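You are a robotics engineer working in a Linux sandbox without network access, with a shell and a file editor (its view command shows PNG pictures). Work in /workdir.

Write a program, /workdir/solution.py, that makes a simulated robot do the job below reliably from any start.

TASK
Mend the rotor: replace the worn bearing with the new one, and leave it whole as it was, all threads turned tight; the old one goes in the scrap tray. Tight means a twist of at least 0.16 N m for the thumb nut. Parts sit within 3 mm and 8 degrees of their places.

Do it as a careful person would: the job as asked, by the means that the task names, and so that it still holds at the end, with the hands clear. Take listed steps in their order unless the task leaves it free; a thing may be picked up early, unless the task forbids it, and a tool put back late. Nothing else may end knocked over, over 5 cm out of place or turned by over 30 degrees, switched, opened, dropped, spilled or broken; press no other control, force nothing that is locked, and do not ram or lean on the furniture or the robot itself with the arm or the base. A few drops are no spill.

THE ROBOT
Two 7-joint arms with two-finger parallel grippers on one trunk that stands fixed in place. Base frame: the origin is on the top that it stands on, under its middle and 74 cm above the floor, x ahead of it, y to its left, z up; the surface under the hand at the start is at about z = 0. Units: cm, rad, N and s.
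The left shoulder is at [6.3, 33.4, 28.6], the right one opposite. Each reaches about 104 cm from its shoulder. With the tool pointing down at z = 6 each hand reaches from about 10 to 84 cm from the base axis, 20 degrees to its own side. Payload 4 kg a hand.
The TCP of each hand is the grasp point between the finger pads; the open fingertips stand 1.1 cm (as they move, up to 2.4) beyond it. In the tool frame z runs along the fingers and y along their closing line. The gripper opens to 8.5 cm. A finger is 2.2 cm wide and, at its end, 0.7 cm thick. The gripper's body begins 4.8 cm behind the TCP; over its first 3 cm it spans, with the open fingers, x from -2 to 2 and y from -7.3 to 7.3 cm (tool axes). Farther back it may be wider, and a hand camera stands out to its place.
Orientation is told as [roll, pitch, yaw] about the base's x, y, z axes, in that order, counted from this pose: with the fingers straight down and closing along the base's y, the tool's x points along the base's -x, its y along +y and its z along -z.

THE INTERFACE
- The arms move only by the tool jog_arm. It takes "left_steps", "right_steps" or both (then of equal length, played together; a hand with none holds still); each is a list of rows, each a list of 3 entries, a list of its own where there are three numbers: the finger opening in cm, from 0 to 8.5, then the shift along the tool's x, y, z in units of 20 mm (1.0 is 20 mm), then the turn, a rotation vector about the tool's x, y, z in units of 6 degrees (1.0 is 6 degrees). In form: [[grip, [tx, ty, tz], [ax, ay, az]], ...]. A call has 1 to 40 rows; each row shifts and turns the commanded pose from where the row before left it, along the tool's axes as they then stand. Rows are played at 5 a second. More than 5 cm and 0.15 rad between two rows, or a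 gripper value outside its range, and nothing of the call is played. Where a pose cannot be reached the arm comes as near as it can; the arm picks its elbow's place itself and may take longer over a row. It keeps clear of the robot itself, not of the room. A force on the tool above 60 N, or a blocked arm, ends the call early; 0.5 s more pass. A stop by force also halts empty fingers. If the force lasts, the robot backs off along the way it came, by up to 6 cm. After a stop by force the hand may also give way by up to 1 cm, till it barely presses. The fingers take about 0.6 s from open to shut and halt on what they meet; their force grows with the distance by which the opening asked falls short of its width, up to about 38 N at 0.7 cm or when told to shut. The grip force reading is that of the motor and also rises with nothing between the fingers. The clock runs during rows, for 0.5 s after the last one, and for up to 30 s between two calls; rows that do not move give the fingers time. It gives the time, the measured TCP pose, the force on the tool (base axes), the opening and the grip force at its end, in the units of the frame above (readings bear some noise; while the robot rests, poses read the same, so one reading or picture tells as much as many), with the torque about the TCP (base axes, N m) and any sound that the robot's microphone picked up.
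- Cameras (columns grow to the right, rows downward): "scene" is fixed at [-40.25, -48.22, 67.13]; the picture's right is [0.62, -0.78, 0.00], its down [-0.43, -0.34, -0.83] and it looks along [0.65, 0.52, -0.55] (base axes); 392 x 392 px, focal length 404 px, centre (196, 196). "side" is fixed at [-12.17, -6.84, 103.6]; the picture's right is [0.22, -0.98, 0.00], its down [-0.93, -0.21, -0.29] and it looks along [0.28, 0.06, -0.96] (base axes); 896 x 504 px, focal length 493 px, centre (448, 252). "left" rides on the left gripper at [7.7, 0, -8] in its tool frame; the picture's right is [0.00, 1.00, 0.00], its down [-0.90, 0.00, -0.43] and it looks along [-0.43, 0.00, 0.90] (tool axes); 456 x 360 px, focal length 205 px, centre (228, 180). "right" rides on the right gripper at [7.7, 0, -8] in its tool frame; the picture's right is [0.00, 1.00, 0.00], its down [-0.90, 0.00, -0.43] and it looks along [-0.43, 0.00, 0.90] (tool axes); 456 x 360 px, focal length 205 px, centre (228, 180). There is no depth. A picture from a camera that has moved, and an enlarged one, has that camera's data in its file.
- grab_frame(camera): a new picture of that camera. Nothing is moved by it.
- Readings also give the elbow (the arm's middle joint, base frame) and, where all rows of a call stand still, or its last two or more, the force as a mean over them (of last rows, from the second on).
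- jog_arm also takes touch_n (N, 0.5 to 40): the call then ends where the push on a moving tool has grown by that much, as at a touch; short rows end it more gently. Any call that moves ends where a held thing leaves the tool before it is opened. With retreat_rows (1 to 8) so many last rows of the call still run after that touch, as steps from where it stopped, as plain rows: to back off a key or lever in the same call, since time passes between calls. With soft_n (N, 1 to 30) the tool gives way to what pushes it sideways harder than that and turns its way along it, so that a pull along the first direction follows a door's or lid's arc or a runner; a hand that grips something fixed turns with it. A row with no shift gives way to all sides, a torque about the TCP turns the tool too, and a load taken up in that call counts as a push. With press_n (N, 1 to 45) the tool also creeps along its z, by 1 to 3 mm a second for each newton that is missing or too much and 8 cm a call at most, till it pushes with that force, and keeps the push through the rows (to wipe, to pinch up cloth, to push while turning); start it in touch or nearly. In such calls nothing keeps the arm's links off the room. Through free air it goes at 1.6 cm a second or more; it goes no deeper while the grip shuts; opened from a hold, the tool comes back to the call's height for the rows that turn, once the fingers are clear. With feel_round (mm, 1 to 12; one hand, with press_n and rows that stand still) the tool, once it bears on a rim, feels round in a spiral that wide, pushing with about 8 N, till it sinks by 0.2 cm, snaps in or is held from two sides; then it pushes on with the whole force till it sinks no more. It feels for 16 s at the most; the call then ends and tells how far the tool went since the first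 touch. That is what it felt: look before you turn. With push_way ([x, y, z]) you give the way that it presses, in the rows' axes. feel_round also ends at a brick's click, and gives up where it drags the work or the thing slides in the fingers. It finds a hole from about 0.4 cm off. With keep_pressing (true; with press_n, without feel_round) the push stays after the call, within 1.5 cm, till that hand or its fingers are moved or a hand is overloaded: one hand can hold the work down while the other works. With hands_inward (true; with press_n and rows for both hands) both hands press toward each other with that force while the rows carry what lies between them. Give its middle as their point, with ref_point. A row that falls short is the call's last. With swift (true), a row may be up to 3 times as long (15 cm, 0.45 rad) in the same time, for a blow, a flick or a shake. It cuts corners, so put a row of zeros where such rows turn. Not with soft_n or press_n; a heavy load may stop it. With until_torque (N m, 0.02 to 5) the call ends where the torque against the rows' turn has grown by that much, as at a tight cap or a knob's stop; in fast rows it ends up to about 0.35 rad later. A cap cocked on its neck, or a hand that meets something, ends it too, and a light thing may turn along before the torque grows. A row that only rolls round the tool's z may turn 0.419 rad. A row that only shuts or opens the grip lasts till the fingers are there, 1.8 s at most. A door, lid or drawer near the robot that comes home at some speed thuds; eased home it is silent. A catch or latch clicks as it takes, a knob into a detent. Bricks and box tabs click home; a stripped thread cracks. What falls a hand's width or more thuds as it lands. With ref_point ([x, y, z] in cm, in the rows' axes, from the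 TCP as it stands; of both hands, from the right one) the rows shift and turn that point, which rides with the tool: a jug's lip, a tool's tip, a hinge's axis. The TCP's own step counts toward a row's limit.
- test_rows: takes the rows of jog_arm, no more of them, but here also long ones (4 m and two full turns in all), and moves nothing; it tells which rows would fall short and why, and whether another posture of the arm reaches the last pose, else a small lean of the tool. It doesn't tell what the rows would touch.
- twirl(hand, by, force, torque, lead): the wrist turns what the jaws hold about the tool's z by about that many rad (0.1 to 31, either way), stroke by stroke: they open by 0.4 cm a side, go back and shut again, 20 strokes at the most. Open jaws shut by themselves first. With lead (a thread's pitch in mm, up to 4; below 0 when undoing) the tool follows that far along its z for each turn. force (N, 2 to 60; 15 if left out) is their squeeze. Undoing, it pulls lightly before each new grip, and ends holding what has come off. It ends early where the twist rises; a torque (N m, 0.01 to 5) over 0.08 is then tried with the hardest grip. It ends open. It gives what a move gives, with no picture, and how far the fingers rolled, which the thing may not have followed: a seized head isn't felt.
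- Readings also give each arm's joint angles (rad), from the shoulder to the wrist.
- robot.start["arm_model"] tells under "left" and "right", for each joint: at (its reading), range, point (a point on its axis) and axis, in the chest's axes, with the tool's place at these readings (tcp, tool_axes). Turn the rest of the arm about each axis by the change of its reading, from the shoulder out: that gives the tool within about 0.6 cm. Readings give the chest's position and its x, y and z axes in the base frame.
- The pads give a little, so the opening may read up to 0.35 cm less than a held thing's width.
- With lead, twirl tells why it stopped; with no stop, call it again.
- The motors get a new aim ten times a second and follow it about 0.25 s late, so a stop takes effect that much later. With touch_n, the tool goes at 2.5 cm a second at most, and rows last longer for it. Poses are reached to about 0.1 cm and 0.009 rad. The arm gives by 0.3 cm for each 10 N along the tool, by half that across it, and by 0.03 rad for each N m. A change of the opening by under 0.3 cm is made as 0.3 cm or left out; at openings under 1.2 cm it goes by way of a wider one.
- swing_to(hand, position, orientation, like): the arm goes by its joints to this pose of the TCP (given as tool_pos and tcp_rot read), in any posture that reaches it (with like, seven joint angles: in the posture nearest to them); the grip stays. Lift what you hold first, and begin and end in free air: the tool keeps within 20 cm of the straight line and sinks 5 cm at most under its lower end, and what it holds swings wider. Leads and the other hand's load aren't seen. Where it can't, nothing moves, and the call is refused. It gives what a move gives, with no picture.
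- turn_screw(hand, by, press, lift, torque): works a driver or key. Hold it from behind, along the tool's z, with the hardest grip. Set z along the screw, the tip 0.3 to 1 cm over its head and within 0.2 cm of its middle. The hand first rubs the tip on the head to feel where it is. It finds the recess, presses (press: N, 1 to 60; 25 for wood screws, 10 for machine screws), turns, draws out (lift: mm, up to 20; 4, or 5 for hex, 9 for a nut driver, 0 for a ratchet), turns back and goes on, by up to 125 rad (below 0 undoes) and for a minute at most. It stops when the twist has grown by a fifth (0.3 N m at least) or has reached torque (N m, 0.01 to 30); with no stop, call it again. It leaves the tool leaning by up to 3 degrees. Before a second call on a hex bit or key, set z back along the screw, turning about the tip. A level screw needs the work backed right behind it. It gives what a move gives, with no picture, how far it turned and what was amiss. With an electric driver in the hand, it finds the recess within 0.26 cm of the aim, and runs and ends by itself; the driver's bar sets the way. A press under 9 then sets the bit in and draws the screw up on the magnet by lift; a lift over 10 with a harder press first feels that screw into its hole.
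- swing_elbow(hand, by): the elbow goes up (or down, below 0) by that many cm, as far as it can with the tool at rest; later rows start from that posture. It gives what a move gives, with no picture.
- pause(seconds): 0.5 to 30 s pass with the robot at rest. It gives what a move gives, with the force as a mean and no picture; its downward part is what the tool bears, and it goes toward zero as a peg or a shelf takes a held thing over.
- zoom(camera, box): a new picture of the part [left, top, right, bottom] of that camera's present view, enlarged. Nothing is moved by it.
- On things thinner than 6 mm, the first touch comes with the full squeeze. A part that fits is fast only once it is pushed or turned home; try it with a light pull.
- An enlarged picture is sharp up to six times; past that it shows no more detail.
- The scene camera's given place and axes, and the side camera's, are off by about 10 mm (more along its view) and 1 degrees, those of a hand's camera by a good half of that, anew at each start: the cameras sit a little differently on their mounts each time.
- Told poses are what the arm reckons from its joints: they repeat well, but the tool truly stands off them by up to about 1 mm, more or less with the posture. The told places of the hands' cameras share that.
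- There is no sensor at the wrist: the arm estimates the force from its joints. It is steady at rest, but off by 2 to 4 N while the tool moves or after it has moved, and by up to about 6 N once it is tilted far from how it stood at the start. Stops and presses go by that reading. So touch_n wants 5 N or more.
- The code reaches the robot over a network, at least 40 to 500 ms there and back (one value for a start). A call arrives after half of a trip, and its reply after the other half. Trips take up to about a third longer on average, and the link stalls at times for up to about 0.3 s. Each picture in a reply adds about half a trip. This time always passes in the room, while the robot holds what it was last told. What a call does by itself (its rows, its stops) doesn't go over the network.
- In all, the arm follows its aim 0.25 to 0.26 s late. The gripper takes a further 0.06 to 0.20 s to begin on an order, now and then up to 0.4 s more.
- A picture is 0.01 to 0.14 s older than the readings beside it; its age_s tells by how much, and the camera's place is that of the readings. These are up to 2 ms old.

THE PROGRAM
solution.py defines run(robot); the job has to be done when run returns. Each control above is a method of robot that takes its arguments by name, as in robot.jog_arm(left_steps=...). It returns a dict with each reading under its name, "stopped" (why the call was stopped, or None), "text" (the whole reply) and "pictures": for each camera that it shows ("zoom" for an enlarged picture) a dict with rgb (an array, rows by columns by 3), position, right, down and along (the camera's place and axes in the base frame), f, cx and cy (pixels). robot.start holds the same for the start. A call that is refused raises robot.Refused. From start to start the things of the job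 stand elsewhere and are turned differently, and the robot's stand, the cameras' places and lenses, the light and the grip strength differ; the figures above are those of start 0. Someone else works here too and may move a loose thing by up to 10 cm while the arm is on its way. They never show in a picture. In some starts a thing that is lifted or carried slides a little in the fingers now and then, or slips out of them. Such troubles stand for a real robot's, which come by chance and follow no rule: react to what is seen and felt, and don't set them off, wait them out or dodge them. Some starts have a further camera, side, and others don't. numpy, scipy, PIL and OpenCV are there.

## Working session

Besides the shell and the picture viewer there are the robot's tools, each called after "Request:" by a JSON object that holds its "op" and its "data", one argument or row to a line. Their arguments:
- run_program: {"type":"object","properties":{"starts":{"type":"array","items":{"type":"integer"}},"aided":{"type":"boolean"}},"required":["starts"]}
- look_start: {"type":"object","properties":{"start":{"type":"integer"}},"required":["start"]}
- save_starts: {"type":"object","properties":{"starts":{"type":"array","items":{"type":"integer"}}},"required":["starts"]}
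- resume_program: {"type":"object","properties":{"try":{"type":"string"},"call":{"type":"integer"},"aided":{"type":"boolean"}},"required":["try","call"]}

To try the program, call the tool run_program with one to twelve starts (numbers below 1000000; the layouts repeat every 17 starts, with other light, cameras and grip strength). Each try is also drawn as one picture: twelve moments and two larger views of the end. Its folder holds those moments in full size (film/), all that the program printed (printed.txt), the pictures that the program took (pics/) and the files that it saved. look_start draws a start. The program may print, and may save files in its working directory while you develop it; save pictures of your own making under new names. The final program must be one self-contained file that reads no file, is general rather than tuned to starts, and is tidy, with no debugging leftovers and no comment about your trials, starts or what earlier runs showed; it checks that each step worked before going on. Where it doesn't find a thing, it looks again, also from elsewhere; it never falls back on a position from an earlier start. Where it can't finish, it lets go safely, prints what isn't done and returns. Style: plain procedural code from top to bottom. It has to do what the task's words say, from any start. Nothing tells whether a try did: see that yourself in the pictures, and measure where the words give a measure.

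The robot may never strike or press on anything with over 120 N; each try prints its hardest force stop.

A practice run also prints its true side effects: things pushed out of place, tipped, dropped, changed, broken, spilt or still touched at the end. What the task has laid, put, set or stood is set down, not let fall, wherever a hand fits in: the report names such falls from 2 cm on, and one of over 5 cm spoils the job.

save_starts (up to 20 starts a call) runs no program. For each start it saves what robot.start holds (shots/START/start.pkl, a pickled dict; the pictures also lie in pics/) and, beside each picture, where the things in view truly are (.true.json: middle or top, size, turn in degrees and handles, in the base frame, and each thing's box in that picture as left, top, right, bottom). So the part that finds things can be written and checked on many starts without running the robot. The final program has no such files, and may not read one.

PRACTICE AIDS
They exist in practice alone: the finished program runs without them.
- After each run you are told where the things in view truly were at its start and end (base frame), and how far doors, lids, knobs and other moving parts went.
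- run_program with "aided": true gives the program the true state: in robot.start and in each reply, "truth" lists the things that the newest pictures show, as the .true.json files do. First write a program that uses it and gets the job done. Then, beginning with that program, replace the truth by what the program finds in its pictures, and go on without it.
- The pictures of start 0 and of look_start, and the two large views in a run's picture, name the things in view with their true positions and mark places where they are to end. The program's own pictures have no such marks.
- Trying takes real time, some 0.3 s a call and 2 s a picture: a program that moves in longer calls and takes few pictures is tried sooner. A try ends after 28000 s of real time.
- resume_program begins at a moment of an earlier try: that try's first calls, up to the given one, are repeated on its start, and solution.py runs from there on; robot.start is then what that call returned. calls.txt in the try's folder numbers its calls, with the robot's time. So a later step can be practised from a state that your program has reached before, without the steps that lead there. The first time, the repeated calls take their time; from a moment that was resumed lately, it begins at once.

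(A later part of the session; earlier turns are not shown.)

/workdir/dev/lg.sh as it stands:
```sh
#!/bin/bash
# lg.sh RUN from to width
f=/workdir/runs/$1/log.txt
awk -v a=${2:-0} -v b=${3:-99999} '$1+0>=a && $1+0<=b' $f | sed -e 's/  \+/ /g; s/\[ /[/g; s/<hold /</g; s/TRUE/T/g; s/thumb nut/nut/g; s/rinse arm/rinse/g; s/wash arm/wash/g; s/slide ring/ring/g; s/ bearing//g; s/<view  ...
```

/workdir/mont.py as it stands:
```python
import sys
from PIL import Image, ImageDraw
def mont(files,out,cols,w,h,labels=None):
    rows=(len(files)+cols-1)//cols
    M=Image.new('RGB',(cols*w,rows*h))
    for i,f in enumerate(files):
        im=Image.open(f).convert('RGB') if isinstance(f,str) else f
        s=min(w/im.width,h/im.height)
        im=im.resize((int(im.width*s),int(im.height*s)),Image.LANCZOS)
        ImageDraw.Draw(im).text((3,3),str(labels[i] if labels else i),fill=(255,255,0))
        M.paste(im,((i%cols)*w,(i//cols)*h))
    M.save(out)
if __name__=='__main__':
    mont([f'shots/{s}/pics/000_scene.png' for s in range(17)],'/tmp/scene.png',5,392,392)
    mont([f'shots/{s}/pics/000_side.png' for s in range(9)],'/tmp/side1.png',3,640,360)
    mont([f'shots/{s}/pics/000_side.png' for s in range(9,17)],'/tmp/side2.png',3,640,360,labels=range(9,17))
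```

View /workdir/runs/017_start71/film.png

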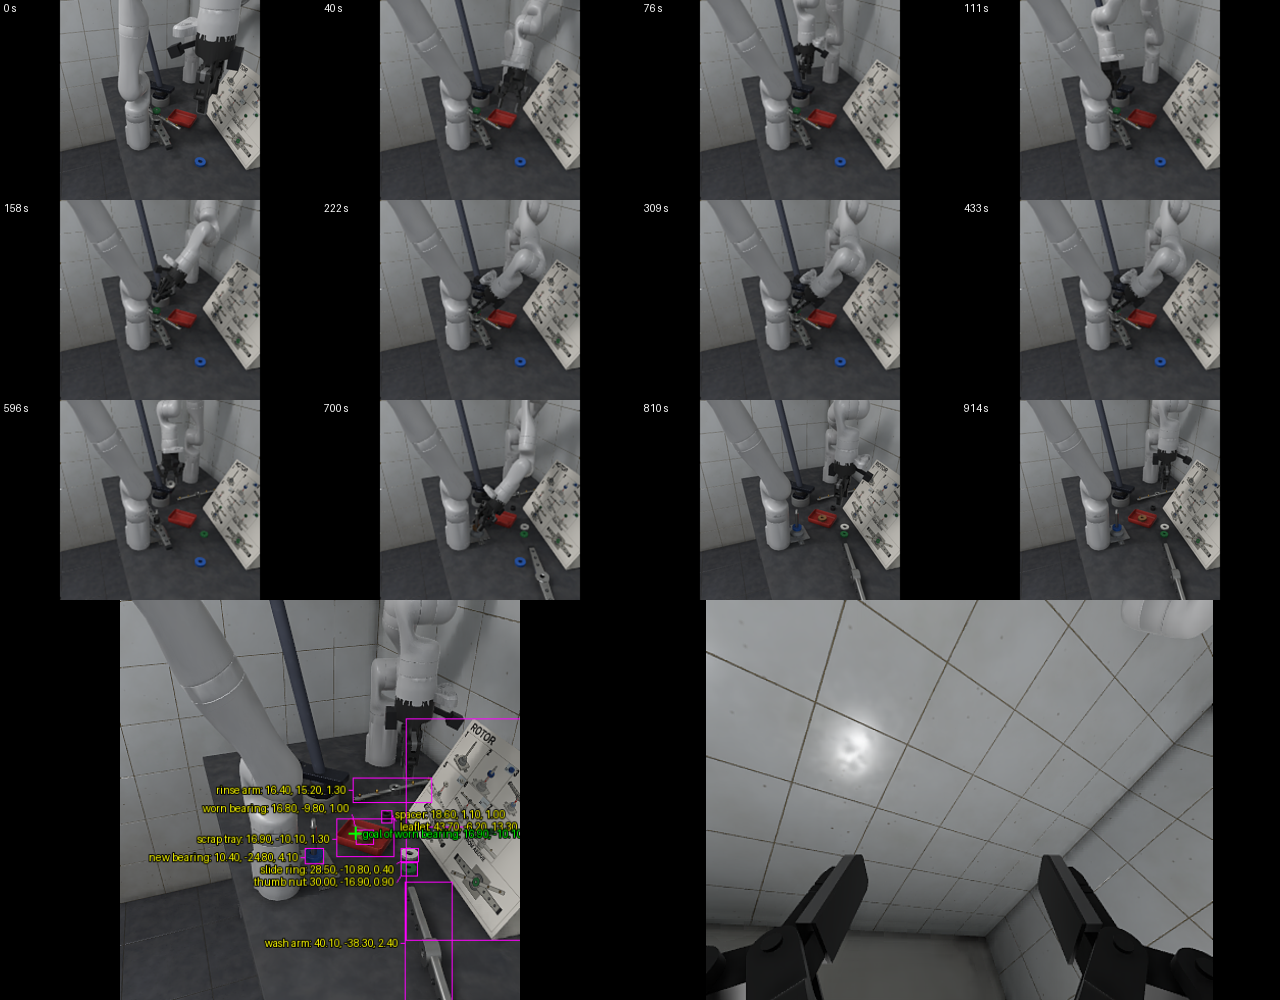

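```bash
cd /workdir; for r in 54 59 64 55; do echo "=== $r"; dev/lg.sh 017_start$r 0 9999 210 | grep -v 'end ' | grep -B4 -A12 -E 'left the tool|find_again|force above|60 N|force on' | cut -c1-200; done | head -170
```

```text
=== 54
1186.8 #689 approach(<rinse t-30 a0 s202>, [42.49 -36.96 2.01], [-53.03], [rinse], 3.20) -> -53.03 q=[1.17 1.04 0.09 1.1 0.05 0.48 -0.25]
1186.8 #690 find_face(rinse, [42.49 -36.96 2], 1.50) -> [42.45 -36.94 2] 
1186.8 #691 arm_yaw([<view left>], rinse, [42.45 -36.94 2], -255.03, 12) -> -250.03 
1193.3 #694 grip(<rinse t-30 a0 s202>) -> True p=[41.95 -36.41 2.96] F=[-1.7 -1.7 1.4] M=[0.1 -0.28 0.26] w=3.36 g=35.7 
1195.2 #695 !! jog_arm ['stopped in row 5 (left hand): the held thing left the tool; ']
1195.2 #695 find_again()
1196.7 #696 locate(rinse, [[42.45 -36.94 14.61]], -249.93)
1201.1 #701 find_face(rinse, [42.45 -36.94 2], 13) -> [41.42 -37.43 2] 
1201.1 #701 arm_yaw([<view left>], rinse, [41.42 -37.43 2], -249.93) -> -250.43 
1201.1 #701 take(rinse)
1201.1 #701 pick(rinse)
1201.1 #702 approach(<rinse t-30 a0 s202>, [41.42 -37.43 2], [-48.43], [rinse]) -> -48.43 q=[1.29 0.65 0.16 1.26 0.07 0.83 -0.38]
1201.1 #702 choose_hold(rinse, <place [41.42 -37.43 2] -250.4>, [rinse]) -> <rinse t-30 a0 s202> 
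1205.4 #705 approach(<rinse t-30 a0 s202>, [41.42 -37.43 2], [-48.43], [rinse], 3.20) -> -48.43 q=[1.24 1.05 0.17 1.07 0.07 0.54 -0.4 ]
1205.4 #706 find_face(rinse, [41.42 -37.43 2], 1.50) -> [41.4 -37.37 2] 
1205.4 #707 arm_yaw([<view left>], rinse, [41.4 -37.37 2], -250.43, 12) -> -250.93 
1211.9 #710 grip(<rinse t-30 a0 s202>) -> True p=[41.03 -36.89 3.05] F=[-2. -2.3 1.8] M=[0.15 -0.43 0.13] w=3.36 g=35.7 
1214.0 #711 mount()
=== 59
 267.3 #199 approach(<rinse t0 a0 s0>, [9.72 -4.96 12.1 ], [-65.], [rotor], 3.20) -> -65.00 q=[1.45 0.36 -0.02 1.94 0.01 0.84 -0.34]
 267.3 #200 arm_yaw([<view left>], rinse, [9.72 -4.96 12.1 ], -65.00, 12) -> -64.50 
 271.8 #203 grip(<rinse t0 a0 s0>) -> True p=[9.71 -5.01 12.9 ] F=[-0.8 0.7 1.1] M=[-0.09 -0.16 0.31] w=3.39 g=38.0 
 273.6 #204 lay_aside()
 276.2 #206 !! jog_arm ['heard: thud', 'stopped in row 8 (left hand): the held thing left the tool; ']
 276.2 #206 find_again()
 277.4 #207 locate(rinse, [[32.43 -18.95 18.78]], -86.61)
 279.3 #211 find_face(rinse, [32.43 -18.95 2], 13) -> [27.44 -15.95 2] 
 279.3 #211 arm_yaw([<view left>], rinse, [27.44 -15.95 2], -86.61) -> -87.11 
 279.3 #211 take(rinse)
 279.3 #211 pick(rinse)
 279.3 #212 approach(<rinse t0 a0 s0>, [27.44 -15.95 2], [-87.11], [rinse]) -> -87.11 q=[1.09 0.63 0. 1.18 -0. 1.33 0.17]
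 279.3 #212 choose_hold(rinse, <place [27.44 -15.95 2] -87.1>, [rinse]) -> <rinse t0 a0 s0> 
 282.3 #215 approach(<rinse t0 a0 s0>, [27.44 -15.95 2], [-87.11], [rinse], 3.20) -> -87.11 q=[1.11 0.8 -0.07 1.5 0.07 0.84 0.31]
 282.3 #216 find_face(rinse, [27.44 -15.95 2], 1.50) -> [27.44 -15.92 2] 
 282.3 #217 arm_yaw([<view left>], rinse, [27.44 -15.92 2], -87.11, 12) -> -87.11 
 286.6 #220 grip(<rinse t0 a0 s0>) -> True p=[27.45 -15.92 2.84] F=[1.7 1.3 0.1] M=[-0.14 0.26 0.04] w=3.39 g=37.9 
 288.6 #221 lay_aside()
=== 64
 319.9 #239 choose_hold(wash, <place [9.82 -0.11 7.3 ] 90.0>, [rotor]) -> <wash t0 a4.8 s180> 
 325.2 #242 approach(<wash t0 a4.8 s180>, [9.82 -0.11 7.3 ], [270.], [rotor], 3.20) -> 270.00 q=[1.05 0.35 -0.48 2.29 0.29 0.56 -0.18]
 325.2 #243 arm_yaw([<view left>], wash, [9.82 -0.11 7.3 ], 90.00, 12) -> 90.00 
 329.4 #246 grip(<wash t0 a4.8 s180>) -> True p=[9.81 4.7 7.53] F=[-0.8 -1.7 0.6] M=[0.24 -0.02 0.2 ] w=3.25 g=31.9 
 331.1 #247 !! jog_arm ['stopped in row 7 (left hand): the held thing left the tool; ']
 331.1 #247 find_again()
 332.5 #248 take(wash)
 332.5 #248 pick(wash)
 333.7 #250 approach(<wash t0 a4.8 s180>, [9.82 -0.11 7.3 ], [-89.93], [rotor]) -> -89.93 q=[0.92 0.13 -0.57 2.15 0.1 0.88 0.02]
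 333.7 #250 choose_hold(wash, <place [9.82 -0.11 7.3 ] -269.9>, [rotor]) -> <wash t0 a4.8 s180> 
 336.0 #253 approach(<wash t0 a4.8 s180>, [9.82 -0.11 7.3 ], [-89.93], [rotor], 3.20) -> -89.93 q=[1.03 0.35 -0.49 2.29 0.3 0.56 -0.19]
 336.0 #254 arm_yaw([<view left>], wash, [9.82 -0.11 7.3 ], -269.93, 12) -> -269.43 
 340.1 #257 grip(<wash t0 a4.8 s180>) -> True p=[9.79 4.73 7.44] F=[0.8 0.3 0.3] M=[-0.06 0.16 0.29] w=3.25 g=31.8 
 341.8 #258 !! jog_arm ['stopped in row 6 (left hand): the force on the tool passed its limit at 60 N (the readings are from after the stop); ']
 345.2 #260 lower(7.48) -> 0.92 p=[9.73 4.99 8.4 ] F=[0.1 0.5 -0.3] M=[0.1 0.13 0.23] w=3.25 g=31.9 
 346.3 #261 let_go() Mz=0.21 spacer: 
 346.3 #261 pick(wash)
 347.9 #263 approach(<wash t0 a4.8 s180>, [9.78 0.19 8.2 ], [-89.42], [rotor]) -> -89.42 q=[0.91 0.14 -0.59 2.15 0.1 0.89 0]
 347.9 #263 choose_hold(wash, <place [9.78 0.19 8.2 ] -269.4>, [rotor]) -> <wash t0 a4.8 s180> 
 349.9 #266 approach(<wash t0 a4.8 s180>, [9.78 0.19 8.2 ], [-89.42], [rotor], 3.20) -> -89.42 q=[1.01 0.33 -0.52 2.28 0.29 0.59 -0.19]
 349.9 #267 arm_yaw([<view left>], wash, [9.78 0.19 8.2 ], -269.42, 12) -> -269.42 
 354.1 #270 grip(<wash t0 a4.8 s180>) -> True p=[9.77 4.92 8.4 ] F=[2.4 -0.7 0] M=[-0.08 0.31 0.16] w=3.25 g=32.2 
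 355.3 #271 !! jog_arm ['stopped in row 4 (left hand): the held thing left the tool; ']
 355.3 #271 find_again()
 356.6 #272 take(wash)
 356.6 #272 pick(wash)
 357.9 #274 approach(<wash t0 a4.8 s180>, [9.82 -0.11 7.3 ], [-89.41], [rotor]) -> -89.41 q=[0.88 0.13 -0.61 2.15 0.1 0.88 0.01]
 357.9 #274 choose_hold(wash, <place [9.82 -0.11 7.3 ] -269.4>, [rotor]) -> <wash t0 a4.8 s180> 
 360.3 #277 approach(<wash t0 a4.8 s180>, [9.82 -0.11 7.3 ], [-89.41], [rotor], 3.20) -> -89.41 q=[1.02 0.35 -0.51 2.29 0.33 0.56 -0.23]
 360.3 #278 arm_yaw([<view left>], wash, [9.82 -0.11 7.3 ], -269.41, 12) -> -269.41 
 364.6 #281 grip(<wash t0 a4.8 s180>) -> True p=[9.76 4.65 7.48] F=[2.2 -0.5 0] M=[0.17 0.37 0.09] w=3.25 g=31.6 
 367.3 #282 lay_aside()
 372.6 #285 elbow [19.3, 24.82, 67.71] -> [15.22, 22.1, 68.2] dp [0.05 0.02 0.02] dt 2.6 [0.59 0.39 -0.47 1.81 0.21 0.99 0.43] [0.9 0.35 -0.03 1.82 0.01 0.98 0.63] ['stops so far: 1, the hardest at 60
 373.8 #286 approach(<wash t0 a4.8 s180>, [29.82 -4.11 2.6 ], [270.], [wash], 3.30) -> 270.00 q=[0.9 0.59 -0.04 1.99 0.03 0.57 0.61]
 378.7 #289 lower(2.78) -> 0.05 p=[29.89 0.71 2.83] F=[0.9 0.8 -2] M=[0.07 0.22 0.12] w=3.25 g=31.8 
 379.6 #290 let_go() Mz=0.11 wash: 
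 381.9 #291 carry(worn, scrap)
 381.9 #291 take(worn)
 381.9 #291 pick(worn)
 381.9 #292 approach(<worn t-30 a0 s0>, [9.82 -0.11 4.7 ], all, [rotor]) -> 195.00 q=[0.88 0.35 -0.07 1.82 0.03 0.97 0.61]
 381.9 #292 choose_hold(worn, <place [9.82 -0.11 4.7 ] 0.0>, [rotor]) -> <worn t-30 a0 s0> 
 386.5 #295 elbow [17.1, 26.8, 68.7] -> [13.61, 24.4, 69.1] dp [0.01 -0.06 0.01] dt 1.8 [0.56 0.31 -0.49 2.07 -0.41 0.91 2] [0.89 0.28 -0.08 2.07 -0.54 0.98 2.15] ['stops so far: 1, the hardest at 60 
 388.4 #297 approach(<worn t-30 a0 s0>, [9.82 -0.11 4.7 ], all, [rotor], 3.20) -> 195.00 q=[0.88 0.55 -0.13 2.17 -0.68 0.73 2.46]
 392.6 #300 grip(<worn t-30 a0 s0>) -> True p=[10.36 0.01 6.19] F=[1. -0.7 0.5] M=[0.05 0.08 0.02] w=4.03 g=31.8 
 394.9 #301 scrap()
 394.9 #301 locate(scrap tray, [[28.8 26.46 2.6 ]])
 403.2 #305 elbow [6.4, 23.39, 69.6] -> [10.98, 26.9, 69.89] dp [0.02 0.02 0.02] dt 2.8 [1.6 0.22 0.77 1.95 -0.09 0.89 -0.48] [0.95 0.19 -0.01 1.93 0.12 0.9 -0.7 ] ['stops so far: 1, the hardest at 60
 406.4 #308 tray_outline([28.8 26.46 2.6 ]) -> <place [28.6 26.26 2.6 ] 114.0> 
 406.4 #309 approach(<worn t-30 a0 s0>, [28.6 26.26 1.6 ], all, []) -> 75.00 q=[0.87 -0.08 -0.74 2.31 0.42 1.22 -2.34]
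 406.4 #309 choose_hold(worn, <place [28.6 26.26 1.6 ] 0.0>, []) -> <worn t-30 a0 s0> 
 410.0 #312 approach(<worn t-30 a0 s0>, [28.6 26.26 1.6 ], all, [], 3.30) -> 75.00 q=[0.75 0.58 -0.16 2.37 0.81 0.72 -2.97]
 413.6 #314 lower(3.00) -> 0.08 p=[28.41 25.67 3.08] F=[1.1 0.1 1.3] M=[-0.11 0.21 0.22] w=4.03 g=31.2 
 414.6 #315 let_go() Mz=0.23 worn: 
 416.4 #316 locate(scrap tray, [[28.57 26.26 1.68]])
 418.6 #320 tray_outline([28.57 26.26 1.68]) -> <place [28.97 26.46 2.6 ] 114.0> 
 418.6 #320 find_face(worn, [28.97 26.46 1.6 ], 5) -> [28.54 26.08 1.6 ] 
 418.6 #320 carry(new, mount)
 418.6 #320 take(new)
 418.6 #320 pick(new)
--
 429.0 #329 grip(<new t-30 a0 s0>) -> True p=[21.55 -21.16 2.66] F=[0.4 -0.7 -1.4] M=[0.24 0.07 0.24] w=4.03 g=31.2 
 431.1 #330 mount()
 431.1 #331 approach(<new t-30 a0 s0>, [9.82 -0.11 4.7 ], all, [rotor]) -> 195.00 q=[1.5 0.61 -0.08 1.53 0.68 0.98 -1.7 ]
 431.1 #331 choose_hold(new, <place [9.82 -0.11 4.7 ] 0.0>, [rotor]) -> <new t-30 a0 s0> 
 436.4 #334 elbow [26.5, 10.39, 57.5] -> [16.6, 7.82, 60.6] dp [-0.07 -0.03 -0.01] dt 2.6 [0.86 0.82 -0.74 1.18 0.59 1.2 -0.34] [1.19 0.71 -0.02 1.2 0.01 1.1 0.03] ['stops so far: 1, the hardest at 60
 441.2 #336 elbow [18.59, 24.71, 67.91] -> [12.7, 21.81, 68.6] dp [0. -0.01 -0.02] dt 2.3 [0.63 0.37 -0.59 1.92 -0.15 0.84 1.46] [1.07 0.31 -0.01 1.93 -0.4 0.9 1.71] ['stops so far: 1, the hardest at 
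 443.1 #338 approach(<new t-30 a0 s0>, [9.82 -0.11 4.7 ], all, [rotor], 99) -> 195.00 q=[0.87 0.31 -0.13 2.05 -0.55 1.02 2.23]
 443.1 #339 find_face(new, [9.78 -0.1 18.13], 1.00) -> [9.84 -0.13 18.13] 
 444.4 #340 centre_over_spindle(all) -> True p=[10.43 0.06 17.33] F=[-0.6 0.6 -0.6] M=[-0.26 0.12 0.21] w=4.03 g=31.7 
 444.4 #340 slide_on([9.82 -0.11 4.7 ], 0.60)
 451.4 #342 lower(6.10) -> -0.01 p=[10.43 0.08 6.09] F=[-2.5 1.6 -0.6] M=[0.03 0.02 0.29] w=4.03 g=31.5 
 452.4 #343 let_go() Mz=0.31 new: 
 453.9 #344 carry(wash, mount)
 453.9 #344 take(wash)
 453.9 #344 pick(wash)
 453.9 #345 approach(<wash t0 a4.8 s180>, [29.9 -4.09 2.64], [-89.93], [wash]) -> -89.93 q=[0.89 0.31 -0.11 2.05 -0.55 1.02 2.24]
 453.9 #345 choose_hold(wash, <place [29.9 -4.09 2.64] -269.9>, [wash]) -> <wash t0 a4.8 s180> 
 458.8 #349 approach(<wash t0 a4.8 s180>, [29.9 -4.09 2.64], [-89.93], [wash], 3.20) -> -89.93 q=[1.08 0.59 0.22 1.99 -0.22 0.58 0.85]
--
 504.9 #386 choose_hold(ring, <place [29.89 -26.14 0.87] -44.8>, [ring]) -> <ring t0 a0 s0> 
 509.2 #389 approach(<ring t0 a0 s0>, [29.89 -26.14 0.87], all, [ring], 3.20) -> 315.00 q=[1.33 1.03 0.35 1.03 -0.33 1.13 -0.22]
 509.2 #390 find_face(ring, [29.89 -26.14 0.8 ], 1.50) -> [29.93 -26.22 0.8 ] 
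 513.7 #393 grip(<ring t0 a0 s0>) -> True p=[29.91 -26.23 2.39] F=[0.4 -0.6 0.4] M=[0.03 0.09 0.22] w=3.99 g=32.3 
 515.2 #394 !! jog_arm ['stopped in row 5 (left hand): the held thing left the tool; ']
 515.2 #394 find_again()
 516.6 #395 locate(ring, [[29.83 -26.21 11.36]], -44.78)
 519.7 #400 find_face(ring, [29.83 -26.21 0.8 ], 13) -> [29.56 -26.28 0.8 ] 
 519.7 #400 take(ring)
 519.7 #400 pick(ring)
 519.7 #401 approach(<ring t0 a0 s0>, [29.56 -26.28 0.8 ], all, [ring]) -> 315.00 q=[1.36 0.79 0.38 0.91 -0.26 1.48 -0.28]
 519.7 #401 choose_hold(ring, <place [29.56 -26.28 0.8 ] 0.0>, [ring]) -> <ring t0 a0 s0> 
 522.3 #404 approach(<ring t0 a0 s0>, [29.56 -26.28 0.8 ], all, [ring], 3.20) -> 315.00 q=[1.33 1.03 0.34 1.03 -0.33 1.13 -0.23]
 522.3 #405 find_face(ring, [29.56 -26.28 0.8 ], 1.50) -> [29.51 -26.32 0.8 ] 
 527.0 #408 grip(<ring t0 a0 s0>) -> True p=[29.48 -26.25 2.41] F=[1.7 -1.1 2.1] M=[0.25 0.37 0.29] w=3.92 g=31.7 
 529.0 #409 mount()
 529.0 #410 approach(<ring t0 a0 s0>, [9.82 -0.11 10.1 ], all, [rotor]) -> 0.00 q=[1.33 0.9 0.38 0.84 -0.3 1.45 -0.26]
 529.0 #410 choose_hold(ring, <place [9.82 -0.11 10.1 ] 0.0>, [rotor]) -> <ring t0 a0 s0> 
--
 561.5 #440 take(nut)
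 561.5 #440 pick(nut)
 561.5 #441 approach(<nut t0 a0 s0>, [1.85 -18.1 1.81], all, [nut]) -> 345.00 q=[1.77 0.2 0.38 2.04 -0.1 0.92 -0.2 ]
 561.5 #441 choose_hold(nut, <place [1.85 -18.1 1.81] 30.0>, [nut]) -> <nut t0 a0 s0> 
 565.8 #444 elbow [-2.59, 10.4, 63.0] -> [4.91, 10.1, 63.9] dp [-0.01 -0.02 -0.01] dt 2.1 [1.96 0.61 0.51 1.45 -0.3 1.17 -1.14] [1.64 0.58 -0. 1.44 -0. 1.13 -1.38] ['stops so far: 1, the hardest at 60
 567.2 #445 approach(<nut t0 a0 s0>, [1.85 -18.1 1.81], all, [nut], 3.20) -> 345.00 q=[1.64 0.76 -0.01 1.59 -0. 0.79 -1.38]
 567.2 #446 find_face(nut, [1.85 -18.1 1.7 ], 1.50) -> [1.79 -18.14 1.7 ] 
 571.5 #449 grip(<nut t0 a0 s0>) -> True p=[1.81 -18.16 2.59] F=[2.6 0.1 0.1] M=[0. 0.45 0.15] w=3.39 g=31.7 
 573.4 #450 start_nut()
 576.2 #453 approach(<nut t0 a0 s0>, [9.82 -0.11 13.9 ], 26.56, [rotor], 99) -> 26.56 q=[1.61 0.2 0.18 2.04 -0.04 0.91 -1.87]
 576.2 #454 find_face(nut, [9.7 -0.05 18.53], 1.00) -> [9.67 -0.13 18.53] 
 577.5 #455 centre_over_spindle(26.56) -> True p=[9.94 -0.03 17.35] F=[0.7 -1.2 -1] M=[0.23 0.07 0.14] w=3.39 g=31.9 
 577.5 #455 slide_on([9.82 -0.11 14.82], 0.35)
 580.5 #457 lower(15.74) -> -0.04 p=[9.83 -0.03 15.7 ] F=[0.5 -1.8 0.4] M=[0.22 0.21 0.03] w=3.39 g=31.7 
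 585.4 #459 turn_hand([9.83 -0.03 14.58], 26.56, -193.44, until_torque=0.50) -> -193.44 p=[9.82 -0.03 15.57] F=[-0.1 3.4 5.8] M=[-0.05 0.26 0.3 ] w=3.39 g=31.7 
 588.0 #462 nut_is_free() -> False p=[9.82 -0.03 15.57] F=[-1.1 3. -4.1] M=[-0.09 0.37 0.24] w=3.39 g=31.7 
 590.2 #463 let_go() Mz=0.25 nut: 
--
 704.9 #506 grip(<nut t0 a0 s0>) -> True p=[9.85 -0.02 14.8 ] F=[2.6 1.5 -1.1] M=[0.13 0.1 -0.08] w=3.33 g=32.0 
 706.3 #507 turn_hand([9.82 -0.11 13.9 ], -166.61, -174.61, still=2) -> -174.61 p=[9.79 -0.08 14.8 ] F=[-2.5 1.9 -1.3] M=[0.2 -0.3 0.71] w=3.33 g=32.3 
 707.3 #508 let_go() Mz=0.11 nut: 
 707.3 #508 check_rotor()
 712.8 #512 elbow [13.4, 25.01, 69.18] -> [7.1, 25.5, 70.0] dp [0.03 0.01 -0.02] dt 2.8 [0.89 0.27 -0.82 1.87 0.22 1.09 0.81] [1.5 0.18 -0.07 1.89 0.01 1.07 1.06] ['stops so far: 1, the hardest at 60 
 713.5 #515 find_face(nut, [9.82 -0.11 13.9 ], 1.00) -> [9.79 -0.12 13.9 ] 
 713.5 #515 arm_yaw([<view left>], rinse, [9.82 -0.11 12.1 ], -65.00, 20) -> -65.00 
 713.5 #515 arm_yaw([<view left>], wash, [9.82 -0.11 7.3 ], 90.00, 20) -> 90.50 
 713.5 #515 END real 1901 cpu 19
 713.5 #515 nut 
 713.5 #515 rinse 
 713.5 #515 ring 
 713.5 #515 spacer 
 713.5 #515 wash 
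 713.5 #515 worn 
```

```bash
cd /workdir; dev/lg.sh 017_start55 0 9999 210 | grep -v 'end ' | grep -B6 -A14 -E 'passed its limit' | cut -c1-200; grep -n "" runs/017_start64/calls.txt | sed -n 245,260p | cut -c1-400
```

```text
 361.5 #257 take(wash)
 361.5 #257 pick(wash)
 361.5 #258 approach(<wash t0 a-3.8 s0>, [9.78 -4.94 7.3 ], [-90.], [rotor]) -> -90.00 q=[1.11 0.71 -0.06 1.19 0.04 1.25 1.18]
 361.5 #258 choose_hold(wash, <place [9.78 -4.94 7.3 ] -90.0>, [rotor]) -> <wash t0 a-3.8 s0> 
 365.1 #261 approach(<wash t0 a-3.8 s0>, [9.78 -4.94 7.3 ], [-90.], [rotor], 3.20) -> -90.00 q=[1.55 0.52 0.1 1.9 -0.07 0.72 0.16]
 365.1 #262 arm_yaw([<view left>], wash, [9.78 -4.94 7.3 ], -90.00, 12) -> -90.00 
 370.2 #265 !! jog_arm ['stopped in row 1 (left hand): the force on the tool passed its limit at 60 N (the readings are from after the stop); ']
 370.2 #265 grip(<wash t0 a-3.8 s0>) -> True p=[9.86 -8.76 7.4 ] F=[-0.1 0.2 0.9] M=[-0.12 -0.02 0.3 ] w=3.32 g=31.6 
 372.8 #266 lay_aside()
 376.8 #269 approach(<wash t0 a-3.8 s0>, [27.78 1.06 2.6 ], [270.], [wash], 3.30) -> 270.00 q=[1.12 0.61 0.14 1.94 -0.13 0.61 0.66]
 381.2 #271 lower(2.78) -> -0.21 p=[27.7 -2.8 2.57] F=[0.7 0. -1.4] M=[-0.03 0.09 0.23] w=3.32 g=31.8 
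 382.2 #272 let_go() Mz=0.23 wash: 
 385.1 #273 carry(worn, scrap)
 385.1 #273 take(worn)
 385.1 #273 pick(worn)
 385.1 #274 approach(<worn t-30 a0 s0>, [9.78 -4.94 4.7 ], all, [rotor]) -> 180.00 q=[1.12 0.38 0.13 1.78 -0.05 0.99 0.59]
 385.1 #274 choose_hold(worn, <place [9.78 -4.94 4.7 ] 0.0>, [rotor]) -> <worn t-30 a0 s0> 
 391.1 #278 elbow [19.51, 18.97, 65.9] -> [15.99, 17.2, 66.28] dp [0.03 0.04 -0.06] dt 1.6 [0.84 0.48 -0.35 1.8 -0.35 1.13 2.17] [1.03 0.46 -0.07 1.8 -0.47 1.18 2.29] ['stops so far: 1, the hardest at
 392.5 #279 approach(<worn t-30 a0 s0>, [9.78 -4.94 4.7 ], all, [rotor], 3.20) -> 180.00 q=[1.03 0.65 -0.09 1.9 -0.53 0.92 2.44]
 397.0 #282 grip(<worn t-30 a0 s0>) -> True p=[10.4 -5.02 6.17] F=[0.4 0. 1.4] M=[0.16 -0.21 0.11] w=4.15 g=32.5 
 399.5 #283 scrap()
245:245 327.8 s jog_arm
246:246 329.4 s jog_arm
247:247 331.1 s jog_arm
248:248 332.5 s jog_arm
249:249 333.7 s jog_arm
250:250 333.8 s test_rows
251:251 333.8 s test_rows
252:252 335.1 s jog_arm
253:253 336.0 s jog_arm
254:254 336.1 s grab_frame
255:255 336.9 s jog_arm
256:256 338.6 s jog_arm
257:257 340.1 s jog_arm
258:258 341.8 s jog_arm
259:259 344.0 s jog_arm
260:260 345.2 s jog_arm
```

```bash
cd /workdir; dev/lg.sh 017_start51 440 9999 210 | grep -v 'end ' | grep -E 'rinse|nut t0|slide_on|lower|centre' | grep -v 'grip(<nut' | cut -c1-200 | head -60; dev/lg.sh 017_start51 0 9999 210 | grep -E 'survey|arm_yaw' | cut -c1-200
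```

```text
 464.5 #316 centre_over_spindle(all) -> True p=[10.45 -5.09 17.26] F=[-1.9 -1.2 -1] M=[0.07 -0.04 0.17] w=4.11 g=29.7 
 464.5 #316 slide_on([9.84 -5.03 4.7 ], 0.60)
 471.5 #318 lower(6.10) -> 0.02 p=[10.39 -5.05 6.12] F=[-1.1 -2.2 0.1] M=[0.12 -0.14 -0.07] w=4.11 g=29.6 
 493.0 #337 centre_over_spindle([-90.]) -> True p=[9.82 -8.83 17.43] F=[-1.2 -0.7 -2.2] M=[-0.04 -0.42 -0.01] w=3.33 g=30.1 
 493.0 #337 slide_on([9.84 -5.03 7.3 ], 0.60)
 499.5 #339 lower(7.48) -> 0.07 p=[9.8 -8.84 7.55] F=[-1. -1.9 -1.2] M=[0.18 -0.31 0] w=3.33 g=29.3 
 519.5 #357 centre_over_spindle(all) -> True p=[9.76 -5.03 17.65] F=[-1.7 0.9 -0.1] M=[-0.23 -0.29 0.01] w=2.59 g=29.8 
 519.5 #357 slide_on([9.84 -5.03 9.3 ], 0.60)
 525.1 #359 lower(10.28) -> -0.04 p=[9.81 -5.06 10.24] F=[-0.5 0.6 1.6] M=[-0.02 -0.08 0.08] w=2.59 g=29.6 
 546.7 #376 centre_over_spindle(all) -> True p=[9.89 -5.1 17.06] F=[-1. -0.9 -0.5] M=[0.01 -0.19 0.01] w=4.0 g=29.9 
 546.7 #376 slide_on([9.84 -5.03 10.1 ], 0.60)
 551.6 #378 lower(11.67) -> -0.02 p=[9.86 -5.05 11.65] F=[-1.5 0.1 2.1] M=[-0.02 -0.3 0] w=4.0 g=29.5 
 554.2 #380 carry(rinse, mount)
 554.2 #380 take(rinse)
 554.2 #380 pick(rinse)
 554.2 #381 approach(<rinse t0 a0 s0>, [25.86 -27.06 2.04], [240.22], [rinse]) -> 240.22 q=[1.33 0.31 -0.17 1.88 0.06 0.95 -0.48]
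 554.2 #381 choose_hold(rinse, <place [25.86 -27.06 2.04] 240.2>, [rinse]) -> <rinse t0 a0 s0> 
 558.5 #384 approach(<rinse t0 a0 s0>, [25.86 -27.06 2.04], [240.22], [rinse], 3.20) -> 240.22 q=[1.11 1.03 -0.32 1.04 0.3 1.12 0.67]
 558.5 #385 find_face(rinse, [25.86 -27.06 2], 1.50) -> [25.84 -27.07 2] 
 558.5 #386 arm_yaw([<view left>], rinse, [25.84 -27.07 2], 240.22, 12) -> 239.72 
 563.1 #389 grip(<rinse t0 a0 s0>) -> True p=[25.82 -27.08 2.75] F=[-0.1 0. 1.1] M=[-0.04 0. 0.03] w=3.4 g=29.7 
 565.2 #391 approach(<rinse t0 a0 s0>, [9.84 -5.03 12.1 ], [-65.], [rotor]) -> -65.00 q=[1.12 0.9 -0.35 0.85 0.28 1.43 0.71]
 565.2 #391 choose_hold(rinse, <place [9.84 -5.03 12.1 ] -65.0>, [rotor]) -> <rinse t0 a0 s0> 
 569.0 #394 approach(<rinse t0 a0 s0>, [9.84 -5.03 12.1 ], [-65.], [rotor], 99) -> -65.00 q=[1.29 0.32 -0.22 1.88 0.08 0.95 -0.41]
 569.0 #395 find_face(rinse, [9.91 -5.03 18.7 ], 1.00) -> [9.92 -4.96 18.7 ] 
 570.6 #396 centre_over_spindle([-65.]) -> True p=[9.83 -4.95 17.48] F=[-1.4 -1. -0.5] M=[0.26 -0.09 0.12] w=3.4 g=29.6 
 570.6 #396 slide_on([9.84 -5.03 12.1 ], 0.60)
 575.4 #398 lower(12.87) -> -0.02 p=[9.82 -5.06 12.85] F=[-2.2 -1.4 -0.8] M=[0.18 -0.33 0.07] w=3.4 g=30.2 
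 576.4 #399 let_go() Mz=0.1 rinse: 
 577.8 #405 approach(<nut t0 a0 s0>, [17.75 -25.07 1.71], all, [nut]) -> 330.00 q=[1.31 0.31 -0.19 1.88 0.07 0.95 -0.4 ]
 577.8 #405 choose_hold(nut, <place [17.75 -25.07 1.71] -14.8>, [nut]) -> <nut t0 a0 s0> 
 587.0 #412 approach(<nut t0 a0 s0>, [17.75 -25.07 1.71], all, [nut], 3.20) -> 330.00 q=[0.87 1.4 -1.49 1.23 1.38 1.56 -1.57]
 602.6 #422 approach(<nut t0 a0 s0>, [9.84 -5.03 13.9 ], 25.76, [rotor], 99) -> 25.76 q=[1.55 0.3 0.11 1.89 -0.04 0.95 -1.88]
 604.2 #424 centre_over_spindle(25.76) -> True p=[9.84 -5.05 17.29] F=[-0.7 -0.8 1.3] M=[0.09 -0.07 0.15] w=3.4 g=29.1 
 604.2 #424 slide_on([9.84 -5.03 14.82], 0.35)
 607.8 #426 lower(15.74) -> -0.04 p=[9.82 -5.07 15.7 ] F=[-2.1 -1.6 2.1] M=[0.15 -0.43 0.12] w=3.4 g=30.1 
 740.4 #481 arm_yaw([<view left>], rinse, [9.84 -5.03 12.1 ], -65.00, 20) -> -57.50 
 740.4 #481 rinse 
 6.2 #2 survey()
 54.6 #51 arm_yaw([<view left>,<view left>,<view left>], rinse, [9.84 -5.03 12.1 ]) -> -65.00 
 54.6 #51 arm_yaw([<view left>,<view left>,<view left>], wash, [9.84 -5.03 7.3 ]) -> -90.00 
 54.6 #51 end survey S=[9.84 -5.03 0] fault=[0.58 0.53 0.65 -1. -1.04 -0.14] rinse -65.0 wash -90.0 
 309.4 #210 arm_yaw([<view left>], rinse, [9.84 -5.03 12.1 ], -65.00, 12) -> -64.50 
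 375.5 #256 arm_yaw([<view left>], wash, [9.84 -5.03 7.3 ], -90.00, 12) -> -90.00 
 480.5 #327 arm_yaw([<view left>], wash, [27.79 -1.16 2.6 ], 255.11, 12) -> 255.11 
 558.5 #386 arm_yaw([<view left>], rinse, [25.84 -27.07 2], 240.22, 12) -> 239.72 
 740.4 #481 arm_yaw([<view left>], rinse, [9.84 -5.03 12.1 ], -65.00, 20) -> -57.50 
```

```bash
cd /workdir; dev/lg.sh 017_start51 575 640 260 | grep -v 'end ' | head -50; dev/lg.sh 017_start51 715 9999 260 | head -24
```

```text
 575.4 #398 lower(12.87) -> -0.02 p=[9.82 -5.06 12.85] F=[-2.2 -1.4 -0.8] M=[0.18 -0.33 0.07] w=3.4 g=30.2 
 576.4 #399 let_go() Mz=0.1 rinse: 
 577.8 #400 carry(nut, start_nut)
 577.8 #400 take(nut)
 577.8 #400 pick(nut)
 577.8 #401 test: (row 2: the arm would meet the other arm; short by 2.1 cm and 0.0 rad; another posture of the arm reaches the 
 577.8 #402 test: (row 2: the arm would meet the other arm; short by 1.9 cm and 0.035 rad; another posture of the arm reaches th
 577.8 #403 test: (row 2: the arm would meet the other arm; short by 1.9 cm and 0.035 rad; another posture of the arm reaches th
 577.8 #404 test: (row 2: the arm would meet the other arm; short by 2.1 cm and 0.052 rad; another posture of the arm reaches th
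 577.8 #405 approach(<nut t0 a0 s0>, [17.75 -25.07 1.71], all, [nut]) -> 330.00 q=[1.31 0.31 -0.19 1.88 0.07 0.95 -0.4 ]
 577.8 #405 choose_hold(nut, <place [17.75 -25.07 1.71] -14.8>, [nut]) -> <nut t0 a0 s0> 
 577.8 #406 test: (row 2: the arm would meet the other arm; short by 2.1 cm and 0.0 rad; another posture of the arm reaches the 
 577.8 #407 test: (row 2: the arm would meet the other arm; short by 1.9 cm and 0.035 rad; another posture of the arm reaches th
 577.8 #408 test: (row 2: the arm would meet the other arm; short by 1.9 cm and 0.035 rad; another posture of the arm reaches th
 577.8 #409 test: (row 2: the arm would meet the other arm; short by 2.1 cm and 0.052 rad; another posture of the arm reaches th
 587.0 #412 approach(<nut t0 a0 s0>, [17.75 -25.07 1.71], all, [nut], 3.20) -> 330.00 q=[0.87 1.4 -1.49 1.23 1.38 1.56 -1.57]
 587.0 #413 find_face(nut, [17.75 -25.07 1.7 ], 1.50) -> [17.73 -25.01 1.7 ] 
 591.4 #416 grip(<nut t0 a0 s0>) -> True p=[17.73 -25.01 2.59] F=[-0.7 -0.8 0.4] M=[-0.02 -0.16 -0.07] w=3.4 g=29.9 
 593.5 #417 start_nut()
 600.1 #420 elbow [33.39, 7.89, 48.52] -> [10.71, 10.59, 63.88] dp [-0.02 -0.01 -0.04] dt 5.0 [0.77 1.09 -1.54 1.42 1.1 1.61 -2.04] [1.39 0.57 -0.01 1.44 0. 1.13 -1.24] []
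 602.6 #422 approach(<nut t0 a0 s0>, [9.84 -5.03 13.9 ], 25.76, [rotor], 99) -> 25.76 q=[1.55 0.3 0.11 1.89 -0.04 0.95 -1.88]
 602.6 #423 find_face(nut, [9.87 -5.02 18.59], 1.00) -> [9.88 -4.97 18.59] 
 604.2 #424 centre_over_spindle(25.76) -> True p=[9.84 -5.05 17.29] F=[-0.7 -0.8 1.3] M=[0.09 -0.07 0.15] w=3.4 g=29.1 
 604.2 #424 slide_on([9.84 -5.03 14.82], 0.35)
 607.8 #426 lower(15.74) -> -0.04 p=[9.82 -5.07 15.7 ] F=[-2.1 -1.6 2.1] M=[0.15 -0.43 0.12] w=3.4 g=30.1 
 612.9 #428 turn_hand([9.82 -5.07 14.58], 25.76, -194.24, until_torque=0.50) -> -194.24 p=[9.81 -5.07 15.6 ] F=[-3.1 1.1 4.8] M=[-0.04 -0.37 0.23] w=3.4 g=30.6 
 615.9 #431 nut_is_free() -> False p=[9.81 -5.07 15.61] F=[-3.2 0.5 -1.2] M=[-0.06 -0.37 0.2 ] w=3.4 g=30.0 
 617.0 #432 let_go() Mz=0.22 nut: 
 617.0 #432 tighten_nut()
 621.1 #433 turn_hand([9.84 -5.03 14.69], -194.24, 25.76) -> 25.76 
 622.9 #434 grip(<nut t0 a0 s0>) -> True p=[9.86 -5.05 15.62] F=[0.1 -1.6 0.7] M=[-0.01 -0.08 -0.01] w=3.37 g=30.2 
 629.1 #435 turn_hand([9.84 -5.03 14.69], 25.76, -194.24, still=2, until_torque=0.30) -> -194.24 p=[9.81 -5.05 15.56] F=[-4.8 -2.5 0.3] M=[0. -0.5 0.22] w=3.37 g=29.4 
 630.5 #436 let_go() Mz=0.21 nut: 
 634.6 #437 turn_hand([9.84 -5.03 14.6 ], -194.24, 25.76) -> 25.76 
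 636.4 #438 grip(<nut t0 a0 s0>) -> True p=[9.87 -5.04 15.54] F=[-1.5 -0.6 1.6] M=[0.09 -0.21 0.07] w=3.33 g=28.8 
 718.1 #465 turn_hand([9.84 -5.03 13.95], -194.24, 25.76) -> 25.76 
 719.9 #466 grip(<nut t0 a0 s0>) -> True p=[9.86 -5.05 14.87] F=[-0.8 -0.8 0.5] M=[-0.01 -0.12 0.03] w=3.4 g=30.1 
 724.2 #467 !! jog_arm ['stopped in row 16 (left hand): the torque grew by the amount asked; ']
 724.2 #467 turn_hand([9.84 -5.03 13.95], 25.76, -194.24, still=2, until_torque=0.30) -> -150.89 p=[9.91 -5.05 14.81] F=[-0.4 -0.1 1.2] M=[-0.02 -0.24 -0.31] w=3.33 g=29.8 
 725.3 #468 let_go() Mz=-0.18 nut: 
 727.0 #469 grip(<nut t0 a0 s0>) -> True p=[9.75 -5.13 14.81] F=[-1.6 0. 1.2] M=[0.12 -0.06 -0.22] w=3.33 g=29.7 
 728.5 #470 turn_hand([9.84 -5.03 13.9 ], -150.89, -158.89, still=2) -> -158.89 p=[9.75 -5.12 14.81] F=[-1.5 -0.2 0.4] M=[-0.02 -0.29 0.14] w=3.33 g=30.5 
 729.8 #471 let_go() Mz=-0.09 nut: 
 731.6 #472 grip(<nut t0 a0 s0>) -> True p=[9.74 -5.12 14.81] F=[-2.6 -0.5 0.2] M=[0.03 -0.47 -0.11] w=3.33 g=29.5 
 733.1 #473 turn_hand([9.84 -5.03 13.9 ], -158.89, -166.89, still=2) -> -166.89 p=[9.76 -5.1 14.81] F=[-0.5 -1.1 0.4] M=[0.23 -0.08 0.27] w=3.29 g=29.8 
 734.2 #474 let_go() Mz=-0.12 nut: 
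 734.2 #474 check_rotor()
 739.5 #478 elbow [14.69, 21.11, 68.02] -> [6.99, 21.9, 69.2] dp [0.03 -0.04 0.05] dt 2.7 [0.99 0.37 -0.79 1.76 0.29 1.14 1] [1.53 0.27 -0.05 1.77 0.02 1.1 1.29] []
 740.4 #481 find_face(nut, [9.84 -5.03 13.9 ], 1.00) -> [9.84 -5.02 13.9 ] 
 740.4 #481 arm_yaw([<view left>], rinse, [9.84 -5.03 12.1 ], -65.00, 20) -> -57.50 
 740.4 #481 END real 1919 cpu 20
 740.4 #481 nut 
 740.4 #481 rinse 
 740.4 #481 ring 
 740.4 #481 spacer 
 740.4 #481 wash 
 740.4 #481 worn 
 740.4 #481 new 
 740.4 #481 scrap tray 
```

```bash
cd /workdir; cat dev/show.py; ls runs/017_start51/pics | tail -12; ls runs/017_start51/film
```

```text
import sys,glob; sys.path.insert(0,'/workdir')
from mont import mont
d=sys.argv[1]; lo=int(sys.argv[2]) if len(sys.argv)>2 else 1; hi=int(sys.argv[3]) if len(sys.argv)>3 else 9999
cols=int(sys.argv[4]) if len(sys.argv)>4 else 3
w=int(sys.argv[5]) if len(sys.argv)>5 else 600
f=[x for x in sorted(glob.glob(glob.glob(f'/workdir/runs/{d}*')[0]+'/pics/*.png')) if lo<=int(x.split('/')[-1].split('_')[0])<=hi]
print(len(f))
mont(f,'/tmp/a.png',cols,w,int(w*360/456),labels=[x.split('/')[-1] for x in f])
432_left.json
432_left.png
442_zoom.json
442_zoom.png
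460_zoom.json
460_zoom.png
471_zoom.json
471_zoom.png
532_left.json
532_left.png
533_zoom.json
533_zoom.png
00_0s.png
01_39s.png
02_63s.png
03_98s.png
04_139s.png
05_173s.png
06_251s.png
07_314s.png
08_434s.png
09_595s.png
10_664s.png
11_741s.png
```

```bash
cd /workdir; ls runs/017_start51/pics/*.png | tail -8; python3 - <<'E'
import sys; sys.path.insert(0,'/workdir')
from mont import mont
d='/workdir/runs/017_start51/'
f=[d+'pics/442_zoom.png',d+'pics/471_zoom.png',d+'pics/532_left.png',d+'film/00_0s.png',d+'film/09_595s.png',d+'film/10_664s.png']
mont(f,'/tmp/a.png',3,500,450,labels=[x.split('/')[-1] for x in f])
E
```

```text
runs/017_start51/pics/421_zoom.png
runs/017_start51/pics/431_zoom.png
runs/017_start51/pics/432_left.png
runs/017_start51/pics/442_zoom.png
runs/017_start51/pics/460_zoom.png
runs/017_start51/pics/471_zoom.png
runs/017_start51/pics/532_left.png
runs/017_start51/pics/533_zoom.png
```

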